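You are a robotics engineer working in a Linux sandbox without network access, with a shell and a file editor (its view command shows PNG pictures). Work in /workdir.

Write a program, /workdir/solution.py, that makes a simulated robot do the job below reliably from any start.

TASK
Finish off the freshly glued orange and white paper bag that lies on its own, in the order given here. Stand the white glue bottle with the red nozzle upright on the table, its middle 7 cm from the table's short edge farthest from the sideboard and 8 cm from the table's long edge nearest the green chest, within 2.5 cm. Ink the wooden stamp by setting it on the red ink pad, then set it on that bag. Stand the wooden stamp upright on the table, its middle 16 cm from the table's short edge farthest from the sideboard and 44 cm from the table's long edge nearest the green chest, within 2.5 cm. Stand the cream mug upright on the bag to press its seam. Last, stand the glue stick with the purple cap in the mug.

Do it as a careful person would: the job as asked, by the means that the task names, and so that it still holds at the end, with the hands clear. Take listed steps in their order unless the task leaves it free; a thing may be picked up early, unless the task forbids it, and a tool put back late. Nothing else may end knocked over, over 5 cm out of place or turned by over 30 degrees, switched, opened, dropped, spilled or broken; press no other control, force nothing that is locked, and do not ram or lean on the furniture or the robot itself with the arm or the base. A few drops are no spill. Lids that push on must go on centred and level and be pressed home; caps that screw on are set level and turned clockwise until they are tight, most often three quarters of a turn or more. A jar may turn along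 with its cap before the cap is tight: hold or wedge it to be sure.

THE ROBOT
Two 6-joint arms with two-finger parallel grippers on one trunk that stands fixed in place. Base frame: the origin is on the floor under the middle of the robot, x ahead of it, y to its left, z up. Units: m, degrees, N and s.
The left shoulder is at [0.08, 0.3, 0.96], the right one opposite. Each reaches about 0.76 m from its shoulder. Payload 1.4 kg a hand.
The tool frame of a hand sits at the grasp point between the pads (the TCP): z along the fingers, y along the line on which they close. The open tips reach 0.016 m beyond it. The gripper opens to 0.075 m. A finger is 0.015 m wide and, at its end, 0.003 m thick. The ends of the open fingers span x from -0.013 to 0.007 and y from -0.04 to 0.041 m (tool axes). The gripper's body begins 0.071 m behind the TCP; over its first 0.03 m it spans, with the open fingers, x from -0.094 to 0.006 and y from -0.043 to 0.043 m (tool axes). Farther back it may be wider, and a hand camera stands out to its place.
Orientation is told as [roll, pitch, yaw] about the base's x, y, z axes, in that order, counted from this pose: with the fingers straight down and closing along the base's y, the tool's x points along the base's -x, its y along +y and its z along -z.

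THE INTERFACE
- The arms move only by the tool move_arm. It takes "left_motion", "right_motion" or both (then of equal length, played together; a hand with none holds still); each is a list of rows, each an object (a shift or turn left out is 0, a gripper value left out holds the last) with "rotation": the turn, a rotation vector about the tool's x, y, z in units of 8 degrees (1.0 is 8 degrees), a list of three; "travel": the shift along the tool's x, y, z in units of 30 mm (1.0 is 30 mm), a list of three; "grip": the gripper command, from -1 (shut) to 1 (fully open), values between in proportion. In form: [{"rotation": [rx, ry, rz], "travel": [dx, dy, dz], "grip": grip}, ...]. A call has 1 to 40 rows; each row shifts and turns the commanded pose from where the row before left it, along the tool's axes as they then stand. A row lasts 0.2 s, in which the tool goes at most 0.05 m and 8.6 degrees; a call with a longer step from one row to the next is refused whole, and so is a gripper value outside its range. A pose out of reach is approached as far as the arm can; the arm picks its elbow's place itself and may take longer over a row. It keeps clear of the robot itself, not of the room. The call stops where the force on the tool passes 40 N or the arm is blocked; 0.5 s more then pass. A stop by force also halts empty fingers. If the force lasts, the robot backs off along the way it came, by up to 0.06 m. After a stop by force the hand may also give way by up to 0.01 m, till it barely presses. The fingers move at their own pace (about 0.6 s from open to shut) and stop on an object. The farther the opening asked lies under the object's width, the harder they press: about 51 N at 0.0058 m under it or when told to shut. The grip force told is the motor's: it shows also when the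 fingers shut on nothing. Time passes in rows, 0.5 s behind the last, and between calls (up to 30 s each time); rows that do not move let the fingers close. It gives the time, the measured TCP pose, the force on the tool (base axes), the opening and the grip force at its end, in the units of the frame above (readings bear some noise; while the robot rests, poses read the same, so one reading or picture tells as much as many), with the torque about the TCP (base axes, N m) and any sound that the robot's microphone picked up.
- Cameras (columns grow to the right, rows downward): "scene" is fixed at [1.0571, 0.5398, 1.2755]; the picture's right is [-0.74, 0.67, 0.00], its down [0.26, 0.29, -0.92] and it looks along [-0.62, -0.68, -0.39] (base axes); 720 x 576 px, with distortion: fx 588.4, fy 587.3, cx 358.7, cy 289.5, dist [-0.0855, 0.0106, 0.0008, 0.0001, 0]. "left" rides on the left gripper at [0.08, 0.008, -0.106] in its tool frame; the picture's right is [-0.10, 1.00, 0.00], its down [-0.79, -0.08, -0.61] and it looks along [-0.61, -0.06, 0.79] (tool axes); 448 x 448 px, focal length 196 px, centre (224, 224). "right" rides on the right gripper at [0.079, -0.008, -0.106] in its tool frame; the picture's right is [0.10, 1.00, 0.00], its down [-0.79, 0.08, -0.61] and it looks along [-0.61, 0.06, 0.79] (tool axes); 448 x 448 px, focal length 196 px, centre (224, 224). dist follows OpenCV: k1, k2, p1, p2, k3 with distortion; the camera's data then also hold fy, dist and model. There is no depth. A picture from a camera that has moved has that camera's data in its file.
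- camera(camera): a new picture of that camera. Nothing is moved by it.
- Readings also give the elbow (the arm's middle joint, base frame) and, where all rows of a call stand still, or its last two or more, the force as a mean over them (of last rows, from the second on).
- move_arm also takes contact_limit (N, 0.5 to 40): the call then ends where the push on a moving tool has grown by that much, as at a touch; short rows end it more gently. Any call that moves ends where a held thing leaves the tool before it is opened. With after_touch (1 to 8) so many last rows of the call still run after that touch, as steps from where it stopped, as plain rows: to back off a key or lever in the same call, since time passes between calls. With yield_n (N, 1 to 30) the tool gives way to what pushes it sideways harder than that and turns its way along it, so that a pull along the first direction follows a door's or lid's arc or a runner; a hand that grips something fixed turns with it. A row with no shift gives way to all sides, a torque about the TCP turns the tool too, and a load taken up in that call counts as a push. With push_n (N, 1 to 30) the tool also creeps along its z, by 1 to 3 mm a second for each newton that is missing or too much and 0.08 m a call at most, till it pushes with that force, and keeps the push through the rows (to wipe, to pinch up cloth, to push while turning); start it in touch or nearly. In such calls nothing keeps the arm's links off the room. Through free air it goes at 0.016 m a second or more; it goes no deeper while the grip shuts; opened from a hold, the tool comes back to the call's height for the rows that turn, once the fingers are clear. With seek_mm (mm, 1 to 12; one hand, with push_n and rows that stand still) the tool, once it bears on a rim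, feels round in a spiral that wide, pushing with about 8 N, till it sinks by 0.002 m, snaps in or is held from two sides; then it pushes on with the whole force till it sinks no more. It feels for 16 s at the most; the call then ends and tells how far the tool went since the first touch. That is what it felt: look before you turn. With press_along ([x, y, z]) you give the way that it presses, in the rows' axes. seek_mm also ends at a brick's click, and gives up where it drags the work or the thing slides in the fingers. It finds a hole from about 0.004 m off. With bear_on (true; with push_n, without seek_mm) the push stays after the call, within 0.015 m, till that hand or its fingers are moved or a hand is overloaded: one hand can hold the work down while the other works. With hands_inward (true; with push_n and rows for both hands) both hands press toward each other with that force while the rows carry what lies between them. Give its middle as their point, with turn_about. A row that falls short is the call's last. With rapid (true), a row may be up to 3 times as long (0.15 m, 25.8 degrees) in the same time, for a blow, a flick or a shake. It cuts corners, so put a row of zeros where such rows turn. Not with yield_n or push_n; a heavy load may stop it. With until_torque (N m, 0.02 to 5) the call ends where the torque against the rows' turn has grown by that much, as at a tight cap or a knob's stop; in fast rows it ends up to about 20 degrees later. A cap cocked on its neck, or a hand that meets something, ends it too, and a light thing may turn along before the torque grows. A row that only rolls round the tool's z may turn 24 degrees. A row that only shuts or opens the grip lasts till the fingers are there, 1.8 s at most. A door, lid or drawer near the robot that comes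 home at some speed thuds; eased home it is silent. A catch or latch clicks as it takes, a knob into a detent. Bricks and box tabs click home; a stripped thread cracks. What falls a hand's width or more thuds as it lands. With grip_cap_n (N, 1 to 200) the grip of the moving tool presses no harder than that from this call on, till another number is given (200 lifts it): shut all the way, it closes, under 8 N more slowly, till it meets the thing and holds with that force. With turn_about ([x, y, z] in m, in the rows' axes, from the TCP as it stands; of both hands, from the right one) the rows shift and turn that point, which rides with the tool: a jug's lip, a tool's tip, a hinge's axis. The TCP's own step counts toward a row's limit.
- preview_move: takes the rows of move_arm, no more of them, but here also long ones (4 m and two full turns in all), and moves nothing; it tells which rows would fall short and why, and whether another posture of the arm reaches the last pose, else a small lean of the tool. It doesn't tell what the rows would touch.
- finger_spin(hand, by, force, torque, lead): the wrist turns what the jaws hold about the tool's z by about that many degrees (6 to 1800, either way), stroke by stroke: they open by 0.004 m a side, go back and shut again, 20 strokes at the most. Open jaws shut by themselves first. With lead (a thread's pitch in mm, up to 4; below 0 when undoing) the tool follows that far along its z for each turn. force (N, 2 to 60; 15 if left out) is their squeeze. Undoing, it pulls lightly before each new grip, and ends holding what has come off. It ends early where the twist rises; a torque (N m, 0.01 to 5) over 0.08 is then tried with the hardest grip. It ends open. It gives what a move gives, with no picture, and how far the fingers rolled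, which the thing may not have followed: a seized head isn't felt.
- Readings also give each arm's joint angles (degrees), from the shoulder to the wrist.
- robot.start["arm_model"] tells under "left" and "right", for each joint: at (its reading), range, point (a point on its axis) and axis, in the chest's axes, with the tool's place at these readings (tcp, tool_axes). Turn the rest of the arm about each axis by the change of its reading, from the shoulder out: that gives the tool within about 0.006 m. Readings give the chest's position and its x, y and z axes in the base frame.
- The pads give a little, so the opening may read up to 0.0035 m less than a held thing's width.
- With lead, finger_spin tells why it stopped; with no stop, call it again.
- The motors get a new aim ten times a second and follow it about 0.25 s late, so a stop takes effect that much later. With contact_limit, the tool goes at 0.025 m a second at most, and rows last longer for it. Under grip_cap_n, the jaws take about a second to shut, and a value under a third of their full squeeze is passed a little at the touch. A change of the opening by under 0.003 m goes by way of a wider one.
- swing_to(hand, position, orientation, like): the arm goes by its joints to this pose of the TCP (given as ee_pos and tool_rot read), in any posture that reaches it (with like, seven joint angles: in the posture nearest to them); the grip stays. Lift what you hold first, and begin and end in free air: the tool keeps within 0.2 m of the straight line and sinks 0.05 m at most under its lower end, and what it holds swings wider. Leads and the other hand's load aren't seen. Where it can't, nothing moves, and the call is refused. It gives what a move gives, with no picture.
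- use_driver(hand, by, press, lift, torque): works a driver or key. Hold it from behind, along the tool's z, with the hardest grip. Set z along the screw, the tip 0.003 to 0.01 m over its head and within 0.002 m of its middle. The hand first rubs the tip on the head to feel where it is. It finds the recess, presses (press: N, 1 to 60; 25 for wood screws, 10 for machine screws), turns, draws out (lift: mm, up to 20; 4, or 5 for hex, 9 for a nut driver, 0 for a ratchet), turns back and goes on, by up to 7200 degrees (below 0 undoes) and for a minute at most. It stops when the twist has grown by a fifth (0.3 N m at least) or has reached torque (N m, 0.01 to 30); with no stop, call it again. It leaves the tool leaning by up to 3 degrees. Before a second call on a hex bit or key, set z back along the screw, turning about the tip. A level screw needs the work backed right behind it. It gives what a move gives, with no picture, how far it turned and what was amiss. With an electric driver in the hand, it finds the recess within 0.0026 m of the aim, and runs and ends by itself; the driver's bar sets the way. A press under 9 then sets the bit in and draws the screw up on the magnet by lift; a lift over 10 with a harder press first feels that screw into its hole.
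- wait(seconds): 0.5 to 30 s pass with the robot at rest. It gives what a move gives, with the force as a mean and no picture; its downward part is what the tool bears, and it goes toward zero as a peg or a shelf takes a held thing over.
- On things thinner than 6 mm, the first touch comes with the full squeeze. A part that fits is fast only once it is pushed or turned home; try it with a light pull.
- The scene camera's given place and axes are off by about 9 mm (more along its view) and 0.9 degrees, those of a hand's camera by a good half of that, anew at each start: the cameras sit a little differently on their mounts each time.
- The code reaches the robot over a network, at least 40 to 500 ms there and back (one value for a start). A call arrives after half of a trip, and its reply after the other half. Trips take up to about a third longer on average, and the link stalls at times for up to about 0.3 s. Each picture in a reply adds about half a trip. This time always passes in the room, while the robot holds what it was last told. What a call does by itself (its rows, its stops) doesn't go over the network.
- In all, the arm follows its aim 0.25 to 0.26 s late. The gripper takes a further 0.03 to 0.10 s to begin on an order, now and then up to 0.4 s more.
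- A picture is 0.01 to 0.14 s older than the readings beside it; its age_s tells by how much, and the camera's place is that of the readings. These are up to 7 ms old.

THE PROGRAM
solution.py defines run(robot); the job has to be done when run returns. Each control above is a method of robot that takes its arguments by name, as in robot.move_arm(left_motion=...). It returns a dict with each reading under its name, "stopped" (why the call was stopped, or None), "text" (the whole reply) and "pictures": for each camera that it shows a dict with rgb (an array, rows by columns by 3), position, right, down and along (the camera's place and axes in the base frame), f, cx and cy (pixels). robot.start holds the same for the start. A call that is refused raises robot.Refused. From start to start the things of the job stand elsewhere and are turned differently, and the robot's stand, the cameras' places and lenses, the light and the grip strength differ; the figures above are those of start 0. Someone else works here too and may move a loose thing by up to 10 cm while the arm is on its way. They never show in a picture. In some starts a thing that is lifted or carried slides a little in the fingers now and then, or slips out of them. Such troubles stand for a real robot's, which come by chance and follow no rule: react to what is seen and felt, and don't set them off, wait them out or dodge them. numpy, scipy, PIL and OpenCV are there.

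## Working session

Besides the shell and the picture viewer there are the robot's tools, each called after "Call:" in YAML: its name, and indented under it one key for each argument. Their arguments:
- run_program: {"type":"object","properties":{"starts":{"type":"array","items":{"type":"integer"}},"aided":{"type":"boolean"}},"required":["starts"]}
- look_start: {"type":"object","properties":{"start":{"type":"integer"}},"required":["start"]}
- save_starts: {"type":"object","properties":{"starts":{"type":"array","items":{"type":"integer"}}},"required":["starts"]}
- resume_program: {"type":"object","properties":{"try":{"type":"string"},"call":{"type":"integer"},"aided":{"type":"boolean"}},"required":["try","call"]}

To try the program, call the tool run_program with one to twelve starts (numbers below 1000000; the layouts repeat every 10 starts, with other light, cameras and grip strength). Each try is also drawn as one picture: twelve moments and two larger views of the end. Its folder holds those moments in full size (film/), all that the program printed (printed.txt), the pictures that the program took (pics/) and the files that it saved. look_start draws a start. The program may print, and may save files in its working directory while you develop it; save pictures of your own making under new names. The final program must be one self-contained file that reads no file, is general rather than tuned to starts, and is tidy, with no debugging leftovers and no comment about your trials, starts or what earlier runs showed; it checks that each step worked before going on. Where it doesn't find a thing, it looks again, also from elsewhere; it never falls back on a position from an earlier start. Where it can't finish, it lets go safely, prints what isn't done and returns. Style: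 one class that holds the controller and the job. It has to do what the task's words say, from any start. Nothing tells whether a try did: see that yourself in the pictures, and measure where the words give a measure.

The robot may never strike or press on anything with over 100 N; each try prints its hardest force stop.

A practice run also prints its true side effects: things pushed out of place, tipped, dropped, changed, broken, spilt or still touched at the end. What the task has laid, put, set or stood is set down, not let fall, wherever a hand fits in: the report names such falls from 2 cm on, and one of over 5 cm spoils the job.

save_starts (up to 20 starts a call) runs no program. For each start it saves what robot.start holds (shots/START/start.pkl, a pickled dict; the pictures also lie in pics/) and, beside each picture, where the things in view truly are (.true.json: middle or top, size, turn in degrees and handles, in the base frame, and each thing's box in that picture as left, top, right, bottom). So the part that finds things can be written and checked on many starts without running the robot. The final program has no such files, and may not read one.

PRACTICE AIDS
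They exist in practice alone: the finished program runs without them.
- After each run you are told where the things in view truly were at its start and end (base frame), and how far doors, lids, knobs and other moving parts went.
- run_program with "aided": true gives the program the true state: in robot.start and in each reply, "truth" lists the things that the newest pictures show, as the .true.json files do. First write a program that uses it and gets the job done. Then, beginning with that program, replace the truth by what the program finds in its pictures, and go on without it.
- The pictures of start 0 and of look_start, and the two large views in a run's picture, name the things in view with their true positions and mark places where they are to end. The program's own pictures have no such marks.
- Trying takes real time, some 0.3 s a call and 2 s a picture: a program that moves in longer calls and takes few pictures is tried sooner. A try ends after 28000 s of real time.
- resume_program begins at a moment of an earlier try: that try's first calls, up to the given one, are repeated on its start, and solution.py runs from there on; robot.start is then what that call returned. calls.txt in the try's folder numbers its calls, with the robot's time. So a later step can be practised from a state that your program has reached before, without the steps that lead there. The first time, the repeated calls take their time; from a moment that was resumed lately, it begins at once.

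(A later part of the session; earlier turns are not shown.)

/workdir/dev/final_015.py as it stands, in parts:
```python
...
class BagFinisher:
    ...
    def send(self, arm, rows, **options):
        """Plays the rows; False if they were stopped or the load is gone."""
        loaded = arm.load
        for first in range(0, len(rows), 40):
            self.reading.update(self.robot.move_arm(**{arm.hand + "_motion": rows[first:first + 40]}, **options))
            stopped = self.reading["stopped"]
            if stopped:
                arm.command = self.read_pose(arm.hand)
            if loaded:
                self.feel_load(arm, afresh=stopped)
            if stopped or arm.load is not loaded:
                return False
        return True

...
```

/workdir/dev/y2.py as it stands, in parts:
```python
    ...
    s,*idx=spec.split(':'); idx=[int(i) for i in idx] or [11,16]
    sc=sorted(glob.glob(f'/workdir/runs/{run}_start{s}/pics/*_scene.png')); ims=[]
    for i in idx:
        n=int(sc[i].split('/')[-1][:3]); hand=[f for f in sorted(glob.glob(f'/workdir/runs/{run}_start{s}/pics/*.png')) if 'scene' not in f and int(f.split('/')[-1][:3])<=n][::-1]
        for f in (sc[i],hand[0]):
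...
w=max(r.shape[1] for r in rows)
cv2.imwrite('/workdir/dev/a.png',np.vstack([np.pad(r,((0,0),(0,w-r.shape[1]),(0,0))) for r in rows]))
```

Call:
run_program:
  starts: [7620,7621,7622,7623,7624,7625,7626,7627,7628,7629]
  aided: false

```text
start 7620: the program ran to its end; ended at 337 s after 217 calls; force stops 0; side effects: none; picture: runs/016_start7620/film.png
truly, at the start (base frame, m): glue bottle middle [0.403, -0.238, 0.765], turned -87.0 degrees; rubber stamp middle [0.71, 0.074, 0.789], turned 0.0 degrees; ink pad top [0.653, -0.023, 0.764], turned -90.0 degrees; folded bag blank middle [0.379, -0.047, 0.751], its own corners [[0.348, 0.037, 0.751], [0.345, -0.112, 0.751], [0.33, -0.125, 0.751], [0.334, 0.038, 0.751]], 49% lying open; mug middle [0.759, -0.274, 0.797], turned 8.0 degrees; glue stick middle [0.531, -0.273, 0.798], turned 109.0 degrees; pressed-flat bag blank middle [0.422, 0.299, 0.754], its own corners [[0.517, 0.281, 0.754], [0.398, 0.392, 0.754], [0.328, 0.317, 0.754], [0.447, 0.206, 0.754]], 100% lying open; printed sheet middle [0.425, 0.253, 0.753], its own corners [[0.326, 0.372, 0.753], [0.298, 0.164, 0.753], [0.524, 0.134, 0.752], [0.552, 0.343, 0.752]], 100% lying open; printed sheet middle [0.426, 0.252, 0.753], its own corners [[0.326, 0.371, 0.753], [0.3, 0.162, 0.753], [0.526, 0.134, 0.753], [0.552, 0.343, 0.753]], 100% lying open; printed sheet middle [0.43, 0.256, 0.752], its own corners [[0.333, 0.377, 0.752], [0.302, 0.169, 0.752], [0.527, 0.136, 0.752], [0.558, 0.343, 0.751]], 100% lying open; printed sheet middle [0.419, 0.244, 0.75], its own corners [[0.314, 0.358, 0.75], [0.297, 0.149, 0.75], [0.524, 0.131, 0.75], [0.541, 0.34, 0.75]], 100% lying open; plain sheet middle [0.413, 0.433, 0.808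], its own corners [[0.288, 0.411, 0.797], [0.477, 0.322, 0.811], [0.539, 0.455, 0.799], [0.349, 0.544, 0.812]], 100% lying open; drink sachet middle [0.491, 0.414, 0.798], turned -91.0 degrees; pressed-flat bag blank middle [0.47, 0.206, 0.761], its own corners [[0.374, 0.213, 0.763], [0.505, 0.117, 0.762], [0.566, 0.199, 0.757], [0.435, 0.296, 0.758]], 100% lying open; pressed-flat bag blank middle [0.462, 0.192, 0.761], its own corners [[0.367, 0.207, 0.762], [0.49, 0.1, 0.762], [0.557, 0.178, 0.757], [0.434, 0.285, 0.757]], 100% lying open; pressed-flat bag blank middle [0.459, 0.189, 0.76], its own corners [[0.363, 0.193, 0.761], [0.497, 0.101, 0.761], [0.555, 0.185, 0.756], [0.421, 0.278, 0.757]], 100% lying open
truly, at the end (base frame, m): glue bottle middle [0.375, -0.247, 0.799], turned 169.0 degrees; rubber stamp middle [0.733, -0.147, 0.789], turned -59.0 degrees; ink pad top [0.653, -0.023, 0.764], turned -90.0 degrees; folded bag blank middle [0.377, -0.047, 0.75], its own corners [[0.346, 0.037, 0.751], [0.344, -0.112, 0.751], [0.329, -0.125, 0.751], [0.332, 0.037, 0.751]], 49% lying open; mug middle [0.38, -0.02, 0.798], turned 93.0 degrees; glue stick middle [0.379, -0.037, 0.806], turned 131.0 degrees; plain sheet middle [0.413, 0.433, 0.808], its own corners [[0.288, 0.411, 0.797], [0.477, 0.322, 0.811], [0.539, 0.455, 0.799], [0.349, 0.544, 0.812]], 100% lying open; glue nozzle middle [0.375, -0.247, 0.868], turned to 0.0 degrees (shut 0.0, open 180.0); glue cap middle [0.375, -0.247, 0.849], turned 169.0 degrees; drink sachet middle [0.491, 0.414, 0.798], turned -91.0 degrees; wooden bowl middle [0.51, 0.502, 0.781], turned -90.0 degrees; pressed-flat bag blank middle [0.422, 0.299, 0.754], its own corners [[0.517, 0.281, 0.754], [0.398, 0.392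, 0.754], [0.328, 0.317, 0.754], [0.447, 0.206, 0.754]], 100% lying open; wooden stick middle [0.562, 0.579, 0.82], turned -22.0 degrees; printed sheet middle [0.426, 0.252, 0.753], its own corners [[0.326, 0.371, 0.753], [0.3, 0.162, 0.753], [0.526, 0.134, 0.753], [0.552, 0.343, 0.753]], 100% lying open; printed sheet middle [0.419, 0.244, 0.75], its own corners [[0.314, 0.358, 0.75], [0.297, 0.149, 0.75], [0.524, 0.131, 0.75], [0.541, 0.34, 0.75]], 100% lying open; fruit bread pack middle [0.581, 0.573, 0.78], turned 45.0 degrees
truly, parts that move: glue nozzle turns from 0 (shut) to 180 (open) degrees: -0 at the start, -0 to -0 on the way, 0 at the end

start 7621: the program ran to its end; ended at 470 s after 282 calls; force stops 0; side effects: none; picture: runs/016_start7621/film.png
truly, at the start (base frame, m): glue bottle middle [0.488, 0.082, 0.765], turned -42.0 degrees; rubber stamp middle [0.513, 0.534, 0.789], turned 45.0 degrees; ink pad top [0.513, 0.411, 0.764], turned -45.0 degrees; folded bag blank middle [0.337, 0.199, 0.751], its own corners [[0.255, 0.237, 0.751], [0.358, 0.13, 0.751], [0.357, 0.109, 0.751], [0.245, 0.228, 0.751]], 49% lying open; mug middle [0.691, 0.244, 0.797], turned -50.0 degrees; glue stick middle [0.568, 0.128, 0.798], turned -155.0 degrees; pressed-flat bag blank middle [0.225, 0.359, 0.754], its own corners [[0.219, 0.262, 0.752], [0.314, 0.394, 0.754], [0.231, 0.455, 0.754], [0.135, 0.323, 0.755]], 100% lying open; pressed-flat bag blank middle [0.225, 0.358, 0.753], its own corners [[0.222, 0.262, 0.751], [0.314, 0.396, 0.753], [0.229, 0.455, 0.754], [0.137, 0.32, 0.754]], 100% lying open; pressed-flat bag blank middle [0.232, 0.392, 0.757], its own corners [[0.191, 0.305, 0.757], [0.329, 0.392, 0.756],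 [0.274, 0.479, 0.754], [0.136, 0.392, 0.756]], 100% lying open; pressed-flat bag blank middle [0.241, 0.391, 0.755], its own corners [[0.233, 0.295, 0.753], [0.33, 0.426, 0.754], [0.248, 0.487, 0.754], [0.151, 0.357, 0.756]], 100% lying open; pressed-flat bag blank middle [0.262, 0.442, 0.768], its own corners [[0.174, 0.402, 0.77], [0.335, 0.38, 0.768], [0.349, 0.481, 0.763], [0.188, 0.504, 0.766]], 100% lying open; top blank of the fanned pile middle [0.267, 0.443, 0.769], its own corners [[0.179, 0.426, 0.771], [0.325, 0.399, 0.769], [0.336, 0.382, 0.77], [0.176, 0.412, 0.772]], 52% lying open; pressed-flat bag blank middle [0.229, 0.421, 0.759], its own corners [[0.16, 0.353, 0.76], [0.32, 0.387, 0.759], [0.298, 0.488, 0.755], [0.139, 0.454, 0.756]], 100% lying open; pressed-flat bag blank middle [0.231, 0.42, 0.758], its own corners [[0.165, 0.349, 0.759], [0.323, 0.39, 0.758], [0.297, 0.49, 0.754], [0.139, 0.449, 0.755]], 100% lying open; pressed-flat bag blank middle [0.226, 0.423, 0.76], its own corners [[0.155, 0.358, 0.761], [0.315, 0.387, 0.761], [0.297, 0.488, 0.756], [0.137, 0.459, 0.757]], 100% lying open; pressed-flat bag blank middle [0.226, 0.428, 0.761], its own corners [[0.148, 0.37, 0.762], [0.311, 0.382, 0.762], [0.303, 0.485, 0.757], [0.141, 0.473, 0.757]], 100% lying open
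truly, at the end (base frame, m): glue bottle middle [0.466, 0.06, 0.799], turned 13.0 degrees; rubber stamp middle [0.65, 0.376, 0.789], turned -29.0 degrees; ink pad top [0.513, 0.411, 0.764], turned -45.0 degrees; folded bag blank middle [0.334, 0.203, 0.75], its own corners [[0.251, 0.238, 0.751], [0.358, 0.134, 0.751], [0.357, 0.114, 0.751], [0.242, 0.228, 0.751]], 48% lying open; mug middle [0.327, 0.19, 0.798], turned -100.0 degrees; glue stick middle [0.327, 0.209, 0.806], turned -178.0 degrees; pressed-flat bag blank middle [0.27, 0.471, 0.765], its own corners [[0.184, 0.426, 0.769], [0.347, 0.412, 0.765], [0.356, 0.515, 0.759], [0.193, 0.529, 0.764]], 100% lying open; top blank of the fanned pile middle [0.267, 0.443, 0.769], its own corners [[0.179, 0.426, 0.771], [0.325, 0.399, 0.769], [0.336, 0.382, 0.77], [0.176, 0.412, 0.772]], 52% lying open; pressed-flat bag blank middle [0.262, 0.442, 0.768], its own corners [[0.174, 0.402, 0.77], [0.335, 0.38, 0.768], [0.349, 0.481, 0.763], [0.188, 0.504, 0.766]], 100% lying open; pressed-flat bag blank middle [0.287, 0.484, 0.762], its own corners [[0.21, 0.426, 0.767], [0.373, 0.439, 0.76], [0.364, 0.542, 0.755], [0.202, 0.529, 0.761]], 100% lying open; pressed-flat bag blank middle [0.251, 0.442, 0.764], its own corners [[0.171, 0.388, 0.766], [0.334, 0.393, 0.764], [0.331, 0.496, 0.758], [0.168, 0.491, 0.762]], 100% lying open; pressed-flat bag blank middle [0.237, 0.438, 0.763], its own corners [[0.158, 0.383, 0.764], [0.321, 0.39, 0.764], [0.317, 0.492, 0.758], [0.154, 0.486, 0.76]], 100% lying open; pressed-flat bag blank middle [0.226, 0.428, 0.761], its own corners [[0.148, 0.37, 0.762], [0.311, 0.382, 0.762], [0.303, 0.485, 0.757], [0.141, 0.473, 0.757]], 100% lying open; pressed-flat bag blank middle [0.226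, 0.423, 0.76], its own corners [[0.155, 0.358, 0.761], [0.315, 0.387, 0.761], [0.297, 0.488, 0.756], [0.137, 0.459, 0.757]], 100% lying open; pressed-flat bag blank middle [0.229, 0.421, 0.759], its own corners [[0.16, 0.353, 0.76], [0.32, 0.387, 0.759], [0.298, 0.488, 0.755], [0.139, 0.454, 0.756]], 100% lying open; pressed-flat bag blank middle [0.231, 0.42, 0.758], its own corners [[0.165, 0.349, 0.759], [0.323, 0.39, 0.758], [0.297, 0.49, 0.754], [0.139, 0.449, 0.755]], 100% lying open
truly, parts that move: glue nozzle turns from 0 (shut) to 180 (open) degrees: -0 at the start, -0 to -0 on the way, 0 at the end

start 7622: the program ran to its end; ended at 365 s after 198 calls; force stops 0; side effects: none; picture: runs/016_start7622/film.png
truly, at the start (base frame, m): glue bottle middle [0.353, -0.188, 0.765], turned -87.0 degrees; rubber stamp middle [0.642, 0.116, 0.789], turned 0.0 degrees; ink pad top [0.603, 0.027, 0.764], turned -90.0 degrees; folded bag blank middle [0.329, 0.003, 0.751], its own corners [[0.298, 0.087, 0.751], [0.295, -0.062, 0.751], [0.28, -0.075, 0.751], [0.284, 0.088, 0.751]], 49% lying open; mug middle [0.674, -0.218, 0.797], turned -1.0 degrees; glue stick middle [0.374, -0.124, 0.798], turned -112.0 degrees; pressed-flat bag blank middle [0.42, 0.256, 0.761], its own corners [[0.324, 0.263, 0.763], [0.455, 0.167, 0.762], [0.516, 0.25, 0.757], [0.385, 0.346, 0.758]], 100% lying open; printed sheet middle [0.376, 0.302, 0.753], its own corners [[0.276, 0.421, 0.753], [0.25, 0.212, 0.753], [0.476, 0.184, 0.753], [0.502, 0.393, 0.753]], 100% lying open; printed sheet middle [0.378, 0.301, 0.752], its own corners [[0.277, 0.419, 0.752], [0.253, 0.21, 0.752], [0.479, 0.184, 0.752], [0.503, 0.393, 0.752]], 100% lying open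; printed sheet middle [0.375, 0.304, 0.753], its own corners [[0.276, 0.422, 0.753], [0.248, 0.214, 0.753], [0.474, 0.185, 0.752], [0.502, 0.393, 0.752]], 100% lying open; printed sheet middle [0.38, 0.306, 0.752], its own corners [[0.283, 0.427, 0.752], [0.252, 0.22, 0.752], [0.477, 0.186, 0.752], [0.508, 0.393, 0.751]], 100% lying open; pressed-flat bag blank middle [0.412, 0.243, 0.761], its own corners [[0.317, 0.257, 0.762], [0.44, 0.15, 0.762], [0.507, 0.228, 0.757], [0.384, 0.335, 0.757]], 100% lying open; printed sheet middle [0.369, 0.294, 0.75], its own corners [[0.264, 0.408, 0.75], [0.247, 0.199, 0.75], [0.474, 0.181, 0.75], [0.491, 0.39, 0.75]], 100% lying open; pressed-flat bag blank middle [0.428, 0.242, 0.763], its own corners [[0.333, 0.259, 0.764], [0.452, 0.149, 0.764], [0.522, 0.224, 0.758], [0.403, 0.335, 0.76]], 100% lying open; pressed-flat bag blank middle [0.409, 0.239, 0.76], its own corners [[0.313, 0.243, 0.761], [0.447, 0.151, 0.761], [0.505, 0.235, 0.756], [0.371, 0.328, 0.757]], 100% lying open; pressed-flat bag blank middle [0.446, 0.241, 0.766], its own corners [[0.354, 0.269, 0.768], [0.46, 0.146, 0.766], [0.538, 0.213, 0.76], [0.432, 0.337, 0.763]], 100% lying open
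truly, at the end (base frame, m): glue bottle middle [0.319, -0.186, 0.799], turned 46.0 degrees; rubber stamp middle [0.676, -0.099, 0.789], turned -180.0 degrees; ink pad top [0.603, 0.027, 0.764], turned -90.0 degrees; folded bag blank middle [0.332, 0.007, 0.75], its own corners [[0.303, 0.092, 0.751], [0.297, -0.057, 0.751], [0.282, -0.071, 0.751], [0.289, 0.092, 0.751]], 50% lying open; mug middle [0.349, 0.032, 0.798], turned 58.0 degrees; glue stick middle [0.34, 0.014, 0.806], turned -101.0 degrees; plain sheet middle [0.363, 0.483, 0.808], its own corners [[0.238, 0.461, 0.797], [0.427, 0.372, 0.811], [0.489, 0.505, 0.799], [0.299, 0.594, 0.812]], 100% lying open; cracker pack middle [0.378, 0.555, 0.777], turned -15.0 degrees; drink sachet middle [0.441, 0.464, 0.798], turned -91.0 degrees; drink sachet middle [0.44, 0.462, 0.789], turned -94.0 degrees; wafer pack middle [0.452, 0.57, 0.77], turned -25.0 degrees; wooden bowl middle [0.46, 0.552, 0.781], turned -90.0 degrees; pressed-flat bag blank middle [0.372, 0.349, 0.754], its own corners [[0.467, 0.331, 0.754], [0.348, 0.443, 0.754], [0.277, 0.367, 0.754], [0.397, 0.256, 0.754]], 100% lying open; wooden stick middle [0.512, 0.629, 0.82], turned -22.0 degrees; printed sheet middle [0.375, 0.304, 0.753], its own corners [[0.276, 0.422, 0.753], [0.248, 0.214, 0.753], [0.474, 0.185, 0.752], [0.502, 0.393, 0.752]], 100% lying open; printed sheet middle [0.376, 0.302, 0.753], its own corners [[0.276, 0.421, 0.753], [0.25, 0.212, 0.753], [0.476, 0.184, 0.753], [0.502, 0.393, 0.753]], 100% lying open
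truly, parts that move: glue nozzle turns from 0 (shut) to 180 (open) degrees: -0 at the start, -0 to -0 on the way, 0 at the end

start 7623: the program ran to its end; ended at 325 s after 204 calls; force stops 0; side effects: none; picture: runs/016_start7623/film.png
truly, at the start (base frame, m): glue bottle middle [0.353, -0.288, 0.765], turned -87.0 degrees; rubber stamp middle [0.6, 0.02, 0.789], turned 0.0 degrees; ink pad top [0.603, -0.073, 0.764], turned -90.0 degrees; folded bag blank middle [0.329, -0.097, 0.751], its own corners [[0.298, -0.013, 0.751], [0.295, -0.162, 0.751], [0.28, -0.175, 0.751], [0.284, -0.012, 0.751]], 49% lying open; mug middle [0.595, -0.314, 0.797], turned 85.0 degrees; glue stick middle [0.451, -0.341, 0.798], turned -92.0 degrees; plain sheet middle [0.363, 0.383, 0.808], its own corners [[0.238, 0.361, 0.797], [0.427, 0.272, 0.811], [0.489, 0.405, 0.799], [0.299, 0.494, 0.812]], 100% lying open; drink sachet middle [0.441, 0.364, 0.798], turned -91.0 degrees; drink sachet middle [0.44, 0.362, 0.789], turned -94.0 degrees; drink sachet middle [0.439, 0.364, 0.781], turned -88.0 degrees; drink sachet middle [0.438, 0.362, 0.773], turned -91.0 degrees; pressed-flat bag blank middle [0.372, 0.249, 0.754], its own corners [[0.467, 0.231, 0.754], [0.348, 0.343, 0.754], [0.277, 0.267, 0.754], [0.397, 0.156, 0.754]], 100% lying open; drink sachet middle [0.437, 0.364, 0.764], turned -94.0 degrees; glue cap middle [0.304, -0.29, 0.765], turned -87.0 degrees; jar lid middle [0.503, -0.269, 0.775], turned 59.0 degrees; glue nozzle middle [0.285, -0.292, 0.765], turned to -0.0 degrees (shut 0.0, open 180.0)
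truly, at the end (base frame, m): glue bottle middle [0.321, -0.293, 0.799], turned 16.0 degrees; rubber stamp middle [0.682, -0.2, 0.789], turned -119.0 degrees; ink pad top [0.603, -0.073, 0.764], turned -90.0 degrees; folded bag blank middle [0.332, -0.102, 0.75], its own corners [[0.296, -0.02, 0.751], [0.302, -0.169, 0.751], [0.287, -0.183, 0.751], [0.282, -0.02, 0.751]], 51% lying open; mug middle [0.316, -0.095, 0.798], turned 148.0 degrees; glue stick middle [0.328, -0.105, 0.806], turned -68.0 degrees; glue nozzle middle [0.321, -0.293, 0.868], turned to 0.0 degrees (shut 0.0, open 180.0); plain sheet middle [0.363, 0.383, 0.808], its own corners [[0.238, 0.361, 0.797], [0.427, 0.272, 0.811], [0.489, 0.405, 0.799], [0.299, 0.494, 0.812]], 100% lying open; glue cap middle [0.321, -0.293, 0.849], turned 16.0 degrees; cracker pack middle [0.378, 0.455, 0.777], turned -15.0 degrees; wafer pack middle [0.452, 0.47, 0.77], turned -25.0 degrees; drink sachet middle [0.441, 0.364, 0.798], turned -91.0 degrees; wooden bowl middle [0.46, 0.452, 0.781], turned -90.0 degrees; drink sachet middle [0.44, 0.362, 0.789], turned -94.0 degrees; drink sachet middle [0.439, 0.364, 0.781], turned -88.0 degrees; drink sachet middle [0.438, 0.362, 0.773], turned -91.0 degrees
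truly, parts that move: glue nozzle turns from 0 (shut) to 180 (open) degrees: -0 at the start, -0 to -0 on the way, 0 at the end

start 7624: the program ran to its end; ended at 346 s after 206 calls; force stops 0; side effects: none; picture: runs/016_start7624/film.png
truly, at the start (base frame, m): glue bottle middle [0.403, -0.288, 0.765], turned -87.0 degrees; rubber stamp middle [0.675, 0.018, 0.789], turned 0.0 degrees; ink pad top [0.653, -0.073, 0.764], turned -90.0 degrees; folded bag blank middle [0.379, -0.097, 0.751], its own corners [[0.348, -0.013, 0.751], [0.345, -0.162, 0.751], [0.33, -0.175, 0.751], [0.334, -0.012, 0.751]], 49% lying open; mug middle [0.753, -0.319, 0.797], turned 19.0 degrees; glue stick middle [0.488, -0.274, 0.798], turned 10.0 degrees; plain sheet middle [0.413, 0.383, 0.808], its own corners [[0.288, 0.361, 0.797], [0.477, 0.272, 0.811], [0.539, 0.405, 0.799], [0.349, 0.494, 0.812]], 100% lying open; glue nozzle middle [0.335, -0.292, 0.765], turned to -0.0 degrees (shut 0.0, open 180.0); glue cap middle [0.354, -0.29, 0.765], turned -87.0 degrees; pressed-flat bag blank middle [0.422, 0.249, 0.754], its own corners [[0.517, 0.231, 0.754], [0.398, 0.342, 0.754], [0.328, 0.267, 0.754], [0.447, 0.156, 0.754]], 100% lying open; drink sachet middle [0.491, 0.364, 0.798], turned -91.0 degrees; drink sachet middle [0.49, 0.362, 0.789], turned -94.0 degrees; drink sachet middle [0.489, 0.364, 0.781], turned -88.0 degrees; printed sheet middle [0.425, 0.203, 0.753], its own corners [[0.326, 0.322, 0.753], [0.298, 0.114, 0.753], [0.524, 0.084, 0.752], [0.552, 0.293, 0.752]], 100% lying open; printed sheet middle [0.426, 0.202, 0.753], its own corners [[0.326, 0.321, 0.753], [0.3, 0.112, 0.753], [0.526, 0.084, 0.753], [0.552, 0.293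, 0.753]], 100% lying open; printed sheet middle [0.43, 0.206, 0.752], its own corners [[0.333, 0.327, 0.752], [0.302, 0.119, 0.752], [0.527, 0.086, 0.752], [0.558, 0.293, 0.751]], 100% lying open
truly, at the end (base frame, m): glue bottle middle [0.369, -0.29, 0.799], turned 16.0 degrees; rubber stamp middle [0.73, -0.2, 0.789], turned 77.0 degrees; ink pad top [0.653, -0.073, 0.764], turned -90.0 degrees; folded bag blank middle [0.381, -0.1, 0.75], its own corners [[0.35, -0.015, 0.751], [0.348, -0.164, 0.751], [0.333, -0.178, 0.751], [0.336, -0.015, 0.751]], 51% lying open; mug middle [0.392, -0.083, 0.798], turned 82.0 degrees; glue stick middle [0.39, -0.1, 0.806], turned 53.0 degrees; glue nozzle middle [0.37, -0.289, 0.868], turned to 0.0 degrees (shut 0.0, open 180.0); glue cap middle [0.369, -0.29, 0.849], turned 16.0 degrees; plain sheet middle [0.413, 0.383, 0.808], its own corners [[0.288, 0.361, 0.797], [0.477, 0.272, 0.811], [0.539, 0.405, 0.799], [0.349, 0.494, 0.812]], 100% lying open; cracker pack middle [0.428, 0.455, 0.777], turned -15.0 degrees; wafer pack middle [0.502, 0.47, 0.77], turned -25.0 degrees; drink sachet middle [0.491, 0.364, 0.798], turned -91.0 degrees; drink sachet middle [0.49, 0.362, 0.789], turned -94.0 degrees; wooden bowl middle [0.51, 0.452, 0.781], turned -90.0 degrees; drink sachet middle [0.489, 0.364, 0.781], turned -88.0 degrees; drink sachet middle [0.488, 0.362, 0.773], turned -91.0 degrees
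truly, parts that move: glue nozzle turns from 0 (shut) to 180 (open) degrees: -0 at the start, -0 to -0 on the way, 0 at the end

start 7625: the program ran to its end; ended at 317 s after 197 calls; force stops 0; side effects: none; picture: runs/016_start7625/film.png
truly, at the start (base frame, m): glue bottle middle [0.353, -0.188, 0.765], turned -87.0 degrees; rubber stamp middle [0.629, 0.111, 0.789], turned 0.0 degrees; ink pad top [0.603, 0.027, 0.764], turned -90.0 degrees; folded bag blank middle [0.329, 0.003, 0.751], its own corners [[0.298, 0.087, 0.751], [0.295, -0.062, 0.751], [0.28, -0.075, 0.751], [0.284, 0.088, 0.751]], 49% lying open; mug middle [0.639, -0.21, 0.797], turned -78.0 degrees; glue stick middle [0.503, -0.225, 0.798], turned -139.0 degrees; glue nozzle middle [0.285, -0.192, 0.765], turned to -0.0 degrees (shut 0.0, open 180.0); glue cap middle [0.304, -0.19, 0.765], turned -87.0 degrees; printed sheet middle [0.376, 0.302, 0.753], its own corners [[0.276, 0.421, 0.753], [0.25, 0.212, 0.753], [0.476, 0.184, 0.753], [0.502, 0.393, 0.753]], 100% lying open; printed sheet middle [0.375, 0.303, 0.753], its own corners [[0.276, 0.422, 0.753], [0.248, 0.214, 0.753], [0.474, 0.184, 0.752], [0.502, 0.393, 0.752]], 100% lying open; printed sheet middle [0.369, 0.294, 0.75], its own corners [[0.264, 0.408, 0.75], [0.247, 0.199, 0.75], [0.474, 0.181, 0.75], [0.491, 0.39, 0.75]], 100% lying open; printed sheet middle [0.378, 0.301, 0.752], its own corners [[0.277, 0.419, 0.752], [0.253, 0.21, 0.752], [0.479, 0.184, 0.752], [0.503, 0.393, 0.752]], 100% lying open; pressed-flat bag blank middle [0.372, 0.349, 0.754], its own corners [[0.467, 0.331, 0.754], [0.348, 0.442, 0.754], [0.278, 0.367, 0.754], [0.397, 0.256, 0.754]], 100% lying open; printed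 sheet middle [0.38, 0.306, 0.752], its own corners [[0.283, 0.427, 0.752], [0.252, 0.219, 0.752], [0.477, 0.186, 0.752], [0.508, 0.393, 0.751]], 100% lying open; printed sheet middle [0.38, 0.298, 0.751], its own corners [[0.282, 0.418, 0.751], [0.253, 0.21, 0.751], [0.478, 0.179, 0.751], [0.508, 0.387, 0.751]], 100% lying open; plain sheet middle [0.363, 0.483, 0.808], its own corners [[0.238, 0.461, 0.797], [0.427, 0.372, 0.811], [0.489, 0.505, 0.799], [0.299, 0.594, 0.812]], 100% lying open
truly, at the end (base frame, m): glue bottle middle [0.317, -0.19, 0.799], turned -179.0 degrees; rubber stamp middle [0.682, -0.097, 0.789], turned -89.0 degrees; ink pad top [0.603, 0.027, 0.764], turned -90.0 degrees; folded bag blank middle [0.329, 0.003, 0.75], its own corners [[0.298, 0.087, 0.751], [0.295, -0.062, 0.751], [0.28, -0.075, 0.751], [0.284, 0.088, 0.751]], 49% lying open; mug middle [0.343, -0.011, 0.798], turned -58.0 degrees; glue stick middle [0.335, 0.007, 0.806], turned -83.0 degrees; plain sheet middle [0.363, 0.483, 0.808], its own corners [[0.238, 0.461, 0.797], [0.427, 0.372, 0.811], [0.489, 0.505, 0.799], [0.299, 0.594, 0.812]], 100% lying open; drink sachet middle [0.441, 0.464, 0.798], turned -91.0 degrees; drink sachet middle [0.44, 0.462, 0.789], turned -94.0 degrees; drink sachet middle [0.439, 0.464, 0.781], turned -88.0 degrees; drink sachet middle [0.438, 0.462, 0.773], turned -91.0 degrees; drink sachet middle [0.437, 0.464, 0.764], turned -94.0 degrees; wooden bowl middle [0.46, 0.552, 0.781], turned -90.0 degrees; pressed-flat bag blank middle [0.372, 0.349, 0.754], its own corners [[0.467, 0.331, 0.754], [0.348, 0.442, 0.754], [0.278, 0.367, 0.754], [0.397, 0.256, 0.754]], 100% lying open; glue nozzle middle [0.316, -0.19, 0.868], turned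 to 0.0 degrees (shut 0.0, open 180.0); glue cap middle [0.317, -0.19, 0.849], turned -179.0 degrees
truly, parts that move: glue nozzle turns from 0 (shut) to 180 (open) degrees: -0 at the start, -0 to -0 on the way, 0 at the end

start 7626: the program ran to its end; ended at 399 s after 198 calls; force stops 0; side effects: none; picture: runs/016_start7626/film.png
truly, at the start (base frame, m): glue bottle middle [0.353, -0.238, 0.765], turned -87.0 degrees; rubber stamp middle [0.66, 0.063, 0.789], turned 0.0 degrees; ink pad top [0.603, -0.023, 0.764], turned -90.0 degrees; folded bag blank middle [0.329, -0.047, 0.751], its own corners [[0.298, 0.037, 0.751], [0.295, -0.112, 0.751], [0.28, -0.125, 0.751], [0.284, 0.038, 0.751]], 49% lying open; mug middle [0.726, -0.254, 0.797], turned -40.0 degrees; glue stick middle [0.496, -0.281, 0.798], turned -143.0 degrees; pressed-flat bag blank middle [0.372, 0.299, 0.754], its own corners [[0.467, 0.281, 0.754], [0.348, 0.393, 0.754], [0.277, 0.317, 0.754], [0.397, 0.206, 0.754]], 100% lying open; printed sheet middle [0.38, 0.256, 0.752], its own corners [[0.283, 0.377, 0.752], [0.252, 0.17, 0.752], [0.477, 0.136, 0.752], [0.508, 0.343, 0.751]], 100% lying open; printed sheet middle [0.376, 0.252, 0.753], its own corners [[0.276, 0.371, 0.753], [0.25, 0.162, 0.753], [0.476, 0.134, 0.753], [0.502, 0.343, 0.753]], 100% lying open; printed sheet middle [0.375, 0.254, 0.753], its own corners [[0.276, 0.372, 0.753], [0.248, 0.164, 0.753], [0.474, 0.135, 0.752], [0.502, 0.343, 0.752]], 100% lying open; printed sheet middle [0.378, 0.251, 0.752], its own corners [[0.277, 0.369, 0.752], [0.253, 0.16, 0.752], [0.479, 0.134, 0.752], [0.503, 0.343, 0.752]], 100% lying open; printed sheet middle [0.38, 0.248, 0.751], its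 own corners [[0.282, 0.368, 0.751], [0.252, 0.16, 0.751], [0.478, 0.129, 0.751], [0.508, 0.337, 0.751]], 100% lying open; printed sheet middle [0.369, 0.244, 0.75], its own corners [[0.264, 0.358, 0.75], [0.247, 0.149, 0.75], [0.474, 0.131, 0.75], [0.491, 0.34, 0.75]], 100% lying open; drink sachet middle [0.441, 0.414, 0.798], turned -91.0 degrees; drink sachet middle [0.44, 0.412, 0.789], turned -94.0 degrees; pressed-flat bag blank middle [0.42, 0.206, 0.761], its own corners [[0.324, 0.213, 0.763], [0.455, 0.117, 0.762], [0.516, 0.2, 0.757], [0.385, 0.296, 0.758]], 100% lying open
truly, at the end (base frame, m): glue bottle middle [0.319, -0.241, 0.799], turned 180.0 degrees; rubber stamp middle [0.676, -0.152, 0.789], turned 15.0 degrees; ink pad top [0.603, -0.023, 0.764], turned -90.0 degrees; folded bag blank middle [0.329, -0.048, 0.75], its own corners [[0.298, 0.036, 0.751], [0.296, -0.113, 0.751], [0.28, -0.126, 0.751], [0.284, 0.037, 0.751]], 48% lying open; mug middle [0.344, -0.029, 0.798], turned 58.0 degrees; glue stick middle [0.334, -0.04, 0.806], turned -91.0 degrees; plain sheet middle [0.363, 0.433, 0.808], its own corners [[0.238, 0.411, 0.797], [0.427, 0.322, 0.811], [0.489, 0.455, 0.799], [0.299, 0.544, 0.812]], 100% lying open; drink sachet middle [0.441, 0.414, 0.798], turned -91.0 degrees; drink sachet middle [0.44, 0.412, 0.789], turned -94.0 degrees; glue nozzle middle [0.319, -0.241, 0.868], turned to 0.0 degrees (shut 0.0, open 180.0); drink sachet middle [0.439, 0.414, 0.781], turned -88.0 degrees; drink sachet middle [0.438, 0.412, 0.773], turned -91.0 degrees; glue cap middle [0.319, -0.241, 0.849], turned 180.0 degrees; wooden bowl middle [0.46, 0.502, 0.781], turned -90.0 degrees; drink sachet middle [0.437, 0.414, 0.764], turned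 -94.0 degrees; pressed-flat bag blank middle [0.372, 0.299, 0.754], its own corners [[0.467, 0.281, 0.754], [0.348, 0.393, 0.754], [0.277, 0.317, 0.754], [0.397, 0.206, 0.754]], 100% lying open
truly, parts that move: glue nozzle turns from 0 (shut) to 180 (open) degrees: -0 at the start, -0 to -0 on the way, 0 at the end

start 7627: the program ran to its end; ended at 316 s after 191 calls; force stops 0; side effects: none; picture: runs/016_start7627/film.png
truly, at the start (base frame, m): glue bottle middle [0.353, -0.238, 0.765], turned -87.0 degrees; rubber stamp middle [0.704, 0.064, 0.789], turned 0.0 degrees; ink pad top [0.603, -0.023, 0.764], turned -90.0 degrees; folded bag blank middle [0.329, -0.047, 0.751], its own corners [[0.298, 0.037, 0.751], [0.295, -0.112, 0.751], [0.28, -0.125, 0.751], [0.284, 0.038, 0.751]], 49% lying open; mug middle [0.689, -0.252, 0.797], turned 162.0 degrees; glue stick middle [0.49, -0.283, 0.798], turned -23.0 degrees; pressed-flat bag blank middle [0.372, 0.299, 0.754], its own corners [[0.467, 0.281, 0.754], [0.348, 0.393, 0.754], [0.277, 0.317, 0.754], [0.397, 0.206, 0.754]], 100% lying open; printed sheet middle [0.38, 0.256, 0.752], its own corners [[0.283, 0.377, 0.752], [0.252, 0.17, 0.752], [0.477, 0.136, 0.752], [0.508, 0.343, 0.751]], 100% lying open; printed sheet middle [0.376, 0.252, 0.753], its own corners [[0.276, 0.371, 0.753], [0.25, 0.162, 0.753], [0.476, 0.134, 0.753], [0.502, 0.343, 0.753]], 100% lying open; printed sheet middle [0.375, 0.254, 0.753], its own corners [[0.276, 0.372, 0.753], [0.248, 0.164, 0.753], [0.474, 0.135, 0.752], [0.502, 0.343, 0.752]], 100% lying open; printed sheet middle [0.378, 0.251, 0.752], its own corners [[0.277, 0.369, 0.752], [0.253, 0.16, 0.752], [0.479, 0.134, 0.752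], [0.503, 0.343, 0.752]], 100% lying open; printed sheet middle [0.38, 0.248, 0.751], its own corners [[0.282, 0.368, 0.751], [0.252, 0.16, 0.751], [0.478, 0.129, 0.751], [0.508, 0.337, 0.751]], 100% lying open; drink sachet middle [0.441, 0.414, 0.798], turned -91.0 degrees; printed sheet middle [0.369, 0.244, 0.75], its own corners [[0.264, 0.358, 0.75], [0.247, 0.149, 0.75], [0.474, 0.131, 0.75], [0.491, 0.34, 0.75]], 100% lying open; drink sachet middle [0.44, 0.412, 0.789], turned -94.0 degrees; plain sheet middle [0.363, 0.433, 0.808], its own corners [[0.238, 0.411, 0.797], [0.427, 0.322, 0.811], [0.489, 0.455, 0.799], [0.299, 0.544, 0.812]], 100% lying open
truly, at the end (base frame, m): glue bottle middle [0.318, -0.237, 0.799], turned 178.0 degrees; rubber stamp middle [0.675, -0.15, 0.789], turned -139.0 degrees; ink pad top [0.603, -0.023, 0.764], turned -90.0 degrees; folded bag blank middle [0.329, -0.047, 0.75], its own corners [[0.299, 0.038, 0.751], [0.295, -0.111, 0.751], [0.28, -0.125, 0.751], [0.285, 0.038, 0.751]], 49% lying open; mug middle [0.325, -0.053, 0.798], turned -136.0 degrees; glue stick middle [0.334, -0.04, 0.806], turned 9.0 degrees; plain sheet middle [0.363, 0.433, 0.808], its own corners [[0.238, 0.411, 0.797], [0.427, 0.322, 0.811], [0.489, 0.455, 0.799], [0.299, 0.544, 0.812]], 100% lying open; drink sachet middle [0.441, 0.414, 0.798], turned -91.0 degrees; drink sachet middle [0.44, 0.412, 0.789], turned -94.0 degrees; drink sachet middle [0.439, 0.414, 0.781], turned -88.0 degrees; glue nozzle middle [0.318, -0.237, 0.868], turned to 0.0 degrees (shut 0.0, open 180.0); drink sachet middle [0.438, 0.412, 0.773], turned -91.0 degrees; wooden bowl middle [0.46, 0.502, 0.781], turned -90.0 degrees; glue cap middle [0.318, -0.237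, 0.849], turned 178.0 degrees; pressed-flat bag blank middle [0.372, 0.299, 0.754], its own corners [[0.467, 0.281, 0.754], [0.348, 0.393, 0.754], [0.277, 0.317, 0.754], [0.397, 0.206, 0.754]], 100% lying open; cake pack middle [0.539, 0.453, 0.781], turned -30.0 degrees
truly, parts that move: glue nozzle turns from 0 (shut) to 180 (open) degrees: -0 at the start, -0 to -0 on the way, 0 at the end

start 7628: the program ran to its end; ended at 418 s after 258 calls; force stops 0; side effects: none; picture: runs/016_start7628/film.png
truly, at the start (base frame, m): glue bottle middle [0.303, -0.238, 0.765], turned -87.0 degrees; rubber stamp middle [0.547, 0.072, 0.789], turned 0.0 degrees; ink pad top [0.553, -0.023, 0.764], turned -90.0 degrees; folded bag blank middle [0.279, -0.047, 0.751], its own corners [[0.248, 0.037, 0.751], [0.245, -0.112, 0.751], [0.23, -0.125, 0.751], [0.234, 0.038, 0.751]], 49% lying open; mug middle [0.614, -0.266, 0.797], turned -94.0 degrees; glue stick middle [0.396, -0.237, 0.798], turned -138.0 degrees; drink sachet middle [0.391, 0.414, 0.798], turned -91.0 degrees; jar lid middle [0.453, -0.219, 0.775], turned 59.0 degrees; drink sachet middle [0.39, 0.412, 0.789], turned -94.0 degrees; pressed-flat bag blank middle [0.322, 0.299, 0.754], its own corners [[0.417, 0.281, 0.754], [0.298, 0.393, 0.754], [0.227, 0.317, 0.754], [0.347, 0.206, 0.754]], 100% lying open; drink sachet middle [0.389, 0.414, 0.781], turned -88.0 degrees; printed sheet middle [0.33, 0.256, 0.752], its own corners [[0.233, 0.377, 0.752], [0.202, 0.17, 0.752], [0.427, 0.136, 0.752], [0.458, 0.343, 0.751]], 100% lying open; balm jar middle [0.453, -0.219, 0.764], turned 59.0 degrees; pressed-flat bag blank middle [0.37, 0.206, 0.761], its own corners [[0.274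, 0.213, 0.763], [0.405, 0.117, 0.762], [0.466, 0.2, 0.757], [0.335, 0.296, 0.758]], 100% lying open; printed sheet middle [0.326, 0.252, 0.753], its own corners [[0.226, 0.371, 0.753], [0.2, 0.162, 0.753], [0.426, 0.134, 0.753], [0.452, 0.343, 0.753]], 100% lying open; drink sachet middle [0.388, 0.412, 0.773], turned -91.0 degrees
truly, at the end (base frame, m): glue bottle middle [0.271, -0.245, 0.799], turned 166.0 degrees; rubber stamp middle [0.624, -0.155, 0.789], turned 179.0 degrees; ink pad top [0.553, -0.022, 0.764], turned -90.0 degrees; folded bag blank middle [0.264, -0.041, 0.75], its own corners [[0.23, 0.042, 0.751], [0.233, -0.107, 0.751], [0.218, -0.121, 0.751], [0.216, 0.042, 0.751]], 51% lying open; mug middle [0.285, -0.047, 0.798], turned -30.0 degrees; glue stick middle [0.269, -0.036, 0.806], turned -157.0 degrees; plain sheet middle [0.313, 0.433, 0.808], its own corners [[0.188, 0.411, 0.797], [0.377, 0.322, 0.811], [0.439, 0.455, 0.799], [0.249, 0.544, 0.812]], 100% lying open; cracker pack middle [0.328, 0.505, 0.777], turned -15.0 degrees; drink sachet middle [0.391, 0.414, 0.798], turned -91.0 degrees; drink sachet middle [0.39, 0.412, 0.789], turned -94.0 degrees; drink sachet middle [0.389, 0.414, 0.781], turned -88.0 degrees; wafer pack middle [0.402, 0.52, 0.77], turned -25.0 degrees; drink sachet middle [0.388, 0.412, 0.773], turned -91.0 degrees; wooden bowl middle [0.41, 0.502, 0.781], turned -90.0 degrees; wooden stick middle [0.462, 0.579, 0.82], turned -22.0 degrees; drink sachet middle [0.387, 0.414, 0.764], turned -94.0 degrees
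truly, parts that move: glue nozzle turns from 0 (shut) to 180 (open) degrees: -0 at the start, -0 to -0 on the way, 0 at the end

start 7629: the program ran to its end; ended at 326 s after 191 calls; force stops 0; side effects: none; picture: runs/016_start7629/film.png
truly, at the start (base frame, m): glue bottle middle [0.353, -0.238, 0.765], turned -87.0 degrees; rubber stamp middle [0.706, 0.068, 0.789], turned 0.0 degrees; ink pad top [0.603, -0.023, 0.764], turned -90.0 degrees; folded bag blank middle [0.329, -0.047, 0.751], its own corners [[0.298, 0.037, 0.751], [0.295, -0.112, 0.751], [0.28, -0.125, 0.751], [0.284, 0.038, 0.751]], 49% lying open; mug middle [0.661, -0.263, 0.797], turned -80.0 degrees; glue stick middle [0.581, -0.257, 0.798], turned -176.0 degrees; pressed-flat bag blank middle [0.372, 0.299, 0.754], its own corners [[0.467, 0.281, 0.754], [0.348, 0.393, 0.754], [0.277, 0.317, 0.754], [0.397, 0.206, 0.754]], 100% lying open; printed sheet middle [0.38, 0.256, 0.752], its own corners [[0.283, 0.377, 0.752], [0.252, 0.17, 0.752], [0.477, 0.136, 0.752], [0.508, 0.343, 0.751]], 100% lying open; printed sheet middle [0.376, 0.252, 0.753], its own corners [[0.276, 0.371, 0.753], [0.25, 0.162, 0.753], [0.476, 0.134, 0.753], [0.502, 0.343, 0.753]], 100% lying open; printed sheet middle [0.375, 0.254, 0.753], its own corners [[0.276, 0.372, 0.753], [0.248, 0.164, 0.753], [0.474, 0.135, 0.752], [0.502, 0.343, 0.752]], 100% lying open; printed sheet middle [0.378, 0.251, 0.752], its own corners [[0.277, 0.369, 0.752], [0.253, 0.16, 0.752], [0.479, 0.134, 0.752], [0.503, 0.343, 0.752]], 100% lying open; printed sheet middle [0.38, 0.248, 0.751], its own corners [[0.282, 0.368, 0.751], [0.252, 0.16, 0.751], [0.478, 0.129, 0.751], [0.508, 0.337, 0.751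]], 100% lying open; printed sheet middle [0.369, 0.244, 0.75], its own corners [[0.264, 0.358, 0.75], [0.247, 0.149, 0.75], [0.474, 0.131, 0.75], [0.491, 0.34, 0.75]], 100% lying open; drink sachet middle [0.441, 0.414, 0.798], turned -91.0 degrees; drink sachet middle [0.44, 0.412, 0.789], turned -94.0 degrees; plain sheet middle [0.363, 0.433, 0.808], its own corners [[0.238, 0.411, 0.797], [0.427, 0.322, 0.811], [0.489, 0.455, 0.799], [0.299, 0.544, 0.812]], 100% lying open
truly, at the end (base frame, m): glue bottle middle [0.319, -0.244, 0.799], turned 180.0 degrees; rubber stamp middle [0.678, -0.153, 0.789], turned -28.0 degrees; ink pad top [0.603, -0.023, 0.764], turned -90.0 degrees; folded bag blank middle [0.331, -0.044, 0.75], its own corners [[0.303, 0.041, 0.751], [0.295, -0.108, 0.751], [0.279, -0.121, 0.751], [0.289, 0.042, 0.751]], 50% lying open; mug middle [0.349, -0.054, 0.798], turned -61.0 degrees; glue stick middle [0.342, -0.041, 0.806], turned -173.0 degrees; plain sheet middle [0.363, 0.433, 0.808], its own corners [[0.238, 0.411, 0.797], [0.427, 0.322, 0.811], [0.489, 0.455, 0.799], [0.299, 0.544, 0.812]], 100% lying open; drink sachet middle [0.441, 0.414, 0.798], turned -91.0 degrees; drink sachet middle [0.44, 0.412, 0.789], turned -94.0 degrees; drink sachet middle [0.439, 0.414, 0.781], turned -88.0 degrees; glue nozzle middle [0.319, -0.244, 0.868], turned to 0.0 degrees (shut 0.0, open 180.0); drink sachet middle [0.438, 0.412, 0.773], turned -91.0 degrees; wooden bowl middle [0.46, 0.502, 0.781], turned -90.0 degrees; glue cap middle [0.319, -0.244, 0.849], turned 180.0 degrees; drink sachet middle [0.437, 0.414, 0.764], turned -94.0 degrees; pressed-flat bag blank middle [0.372, 0.299, 0.754], its own corners [[0.467, 0.281, 0.754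], [0.348, 0.393, 0.754], [0.277, 0.317, 0.754], [0.397, 0.206, 0.754]], 100% lying open
truly, parts that move: glue nozzle turns from 0 (shut) to 180 (open) degrees: -0 at the start, -0 to -0 on the way, 0 at the end
```

```bash
cd /workdir; for s in 0 1 2 3 4 5 6 7 8 9; do echo -n "762$s: $(ls runs/016_start762$s/pics/*_scene.png | wc -l) "; cat runs/016_start762$s/printed.txt; done; echo
cat > dev/y5.py <<'E'
import sys,glob,cv2,numpy as np
run=sys.argv[1]; x0,y0,x1,y1=map(int,sys.argv[2:6]); lo,hi=map(int,sys.argv[6:8]); W=int(sys.argv[8]) if len(sys.argv)>8 else 210
ims=[]
for i,f in enumerate(sorted(glob.glob(f'/workdir/runs/{run}/pics/*_scene.png'))):
    if not lo<=i<hi: continue
    im=cv2.imread(f)[y0:y1,x0:x1]; im=cv2.resize(im,(W,int(W*im.shape[0]/im.shape[1])),interpolation=cv2.INTER_AREA)
    cv2.putText(im,f'{i}:{f.split("/")[-1][:3]}',(3,14),0,.45,(0,255,255),1); ims.append(im)
n=1500//W
while len(ims)%n: ims.append(ims[0]*0)
cv2.imwrite('/workdir/dev/a.png',np.vstack([np.hstack(ims[i:i+n]) for i in range(0,len(ims),n)]))
E
python dev/y5.py 016_start7621 0 0 720 576 0 99 185
```

```text
7620: 40 7621: 60 7622: 36 7623: 40 7624: 38 7625: 36 7626: 36 7627: 36 7628: 47 7629: 37 
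```

View /workdir/dev/a.png

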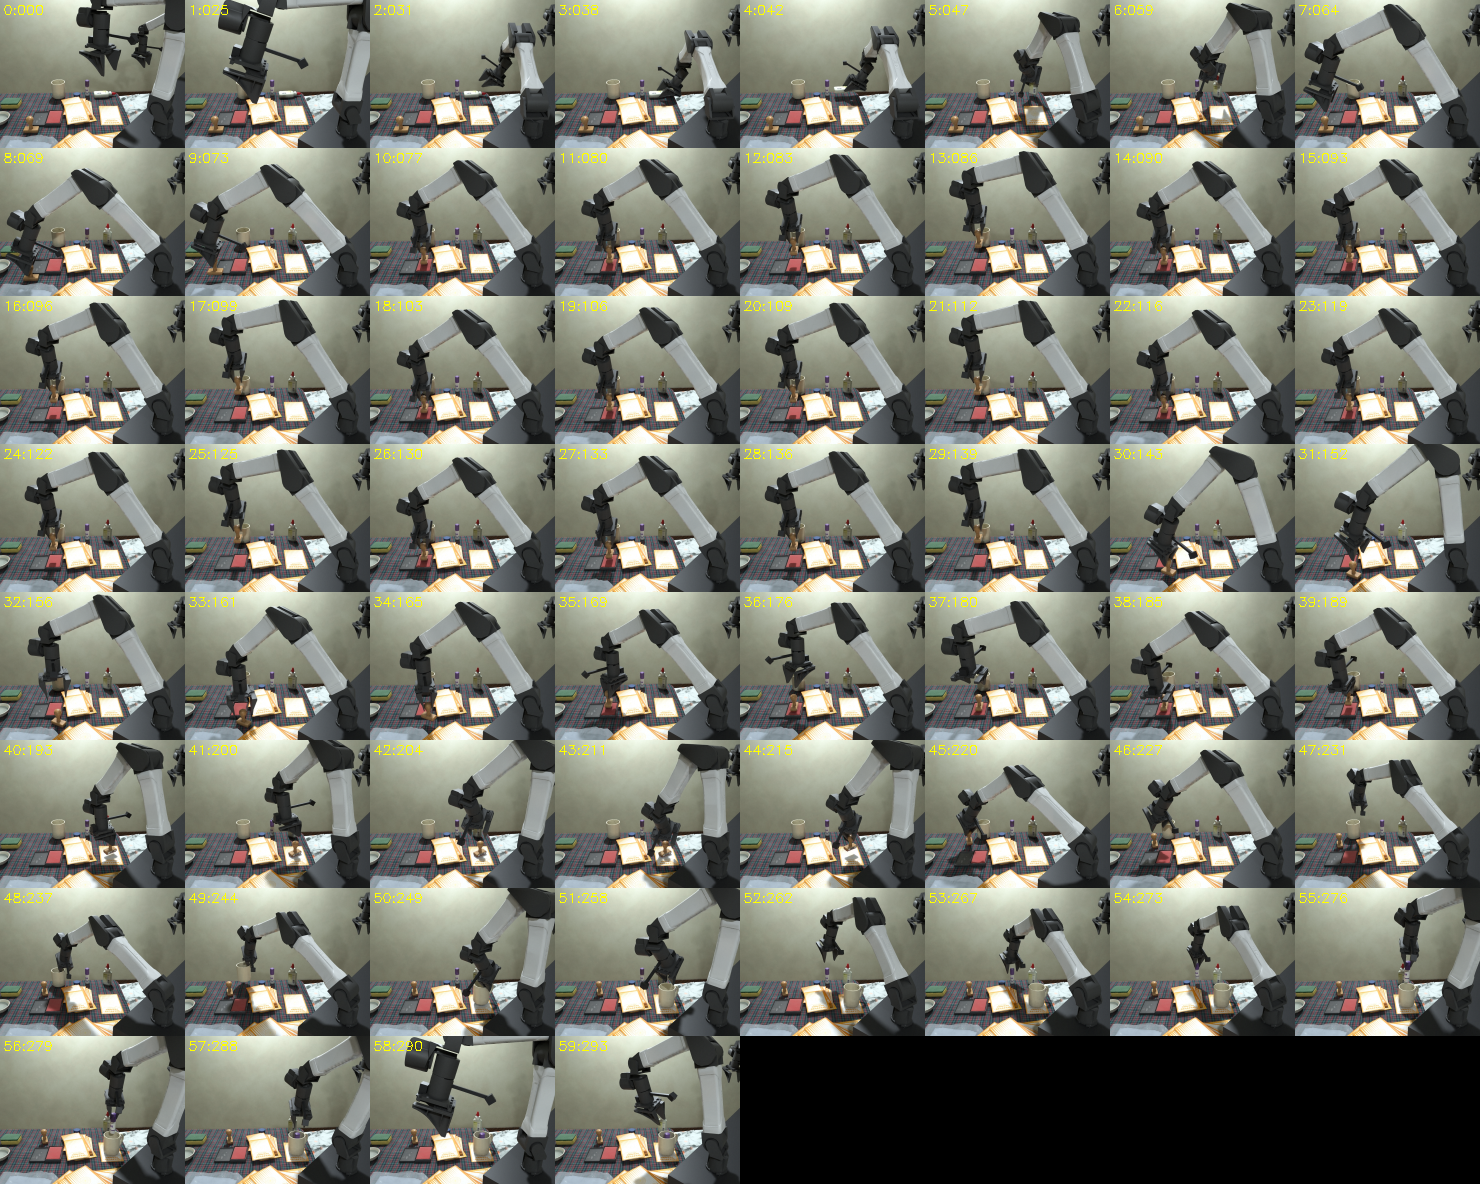

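```bash
cd /workdir
cat > dev/y6.py <<'E'
# for each run: the scene picture after each of the stamp's releases, picked by the calls' pattern
import sys,glob,cv2,numpy as np
run=sys.argv[1]; rows=[]
for s in sys.argv[2:]:
    d=f'/workdir/runs/{run}_start{s}'; calls=[l.split() for l in open(d+'/calls.txt') if l.split()[0].isdigit()]
    name={int(c[0]):c[3] for c in calls}; ims=[]
    for f in sorted(glob.glob(d+'/pics/*.png')):
        n=int(f.split('/')[-1][:3])
        if 'scene' in f or n<30: continue
        k=0
        while name.get(n-1-k)=='move_arm': k+=1
        if k>=4:
            im=cv2.resize(cv2.imread(f)[:250,60:388],(150,114),interpolation=cv2.INTER_AREA); cv2.putText(im,f'{s} {n}',(2,110),0,.4,(0,255,255),1); ims.append(im)
    rows.append(np.hstack(ims))
w=max(r.shape[1] for r in rows)
cv2.imwrite('/workdir/dev/a.png',np.vstack([np.pad(r,((0,2),(0,w-r.shape[1]),(0,0))) for r in rows]))
E
python dev/y6.py 016 7620 7621 7622 7623 7624 7625 7626 7627 7628 7629; python -c "
import cv2; print(cv2.imread('/workdir/dev/a.png').shape)"
```

```text
(1160, 1200, 3)
```

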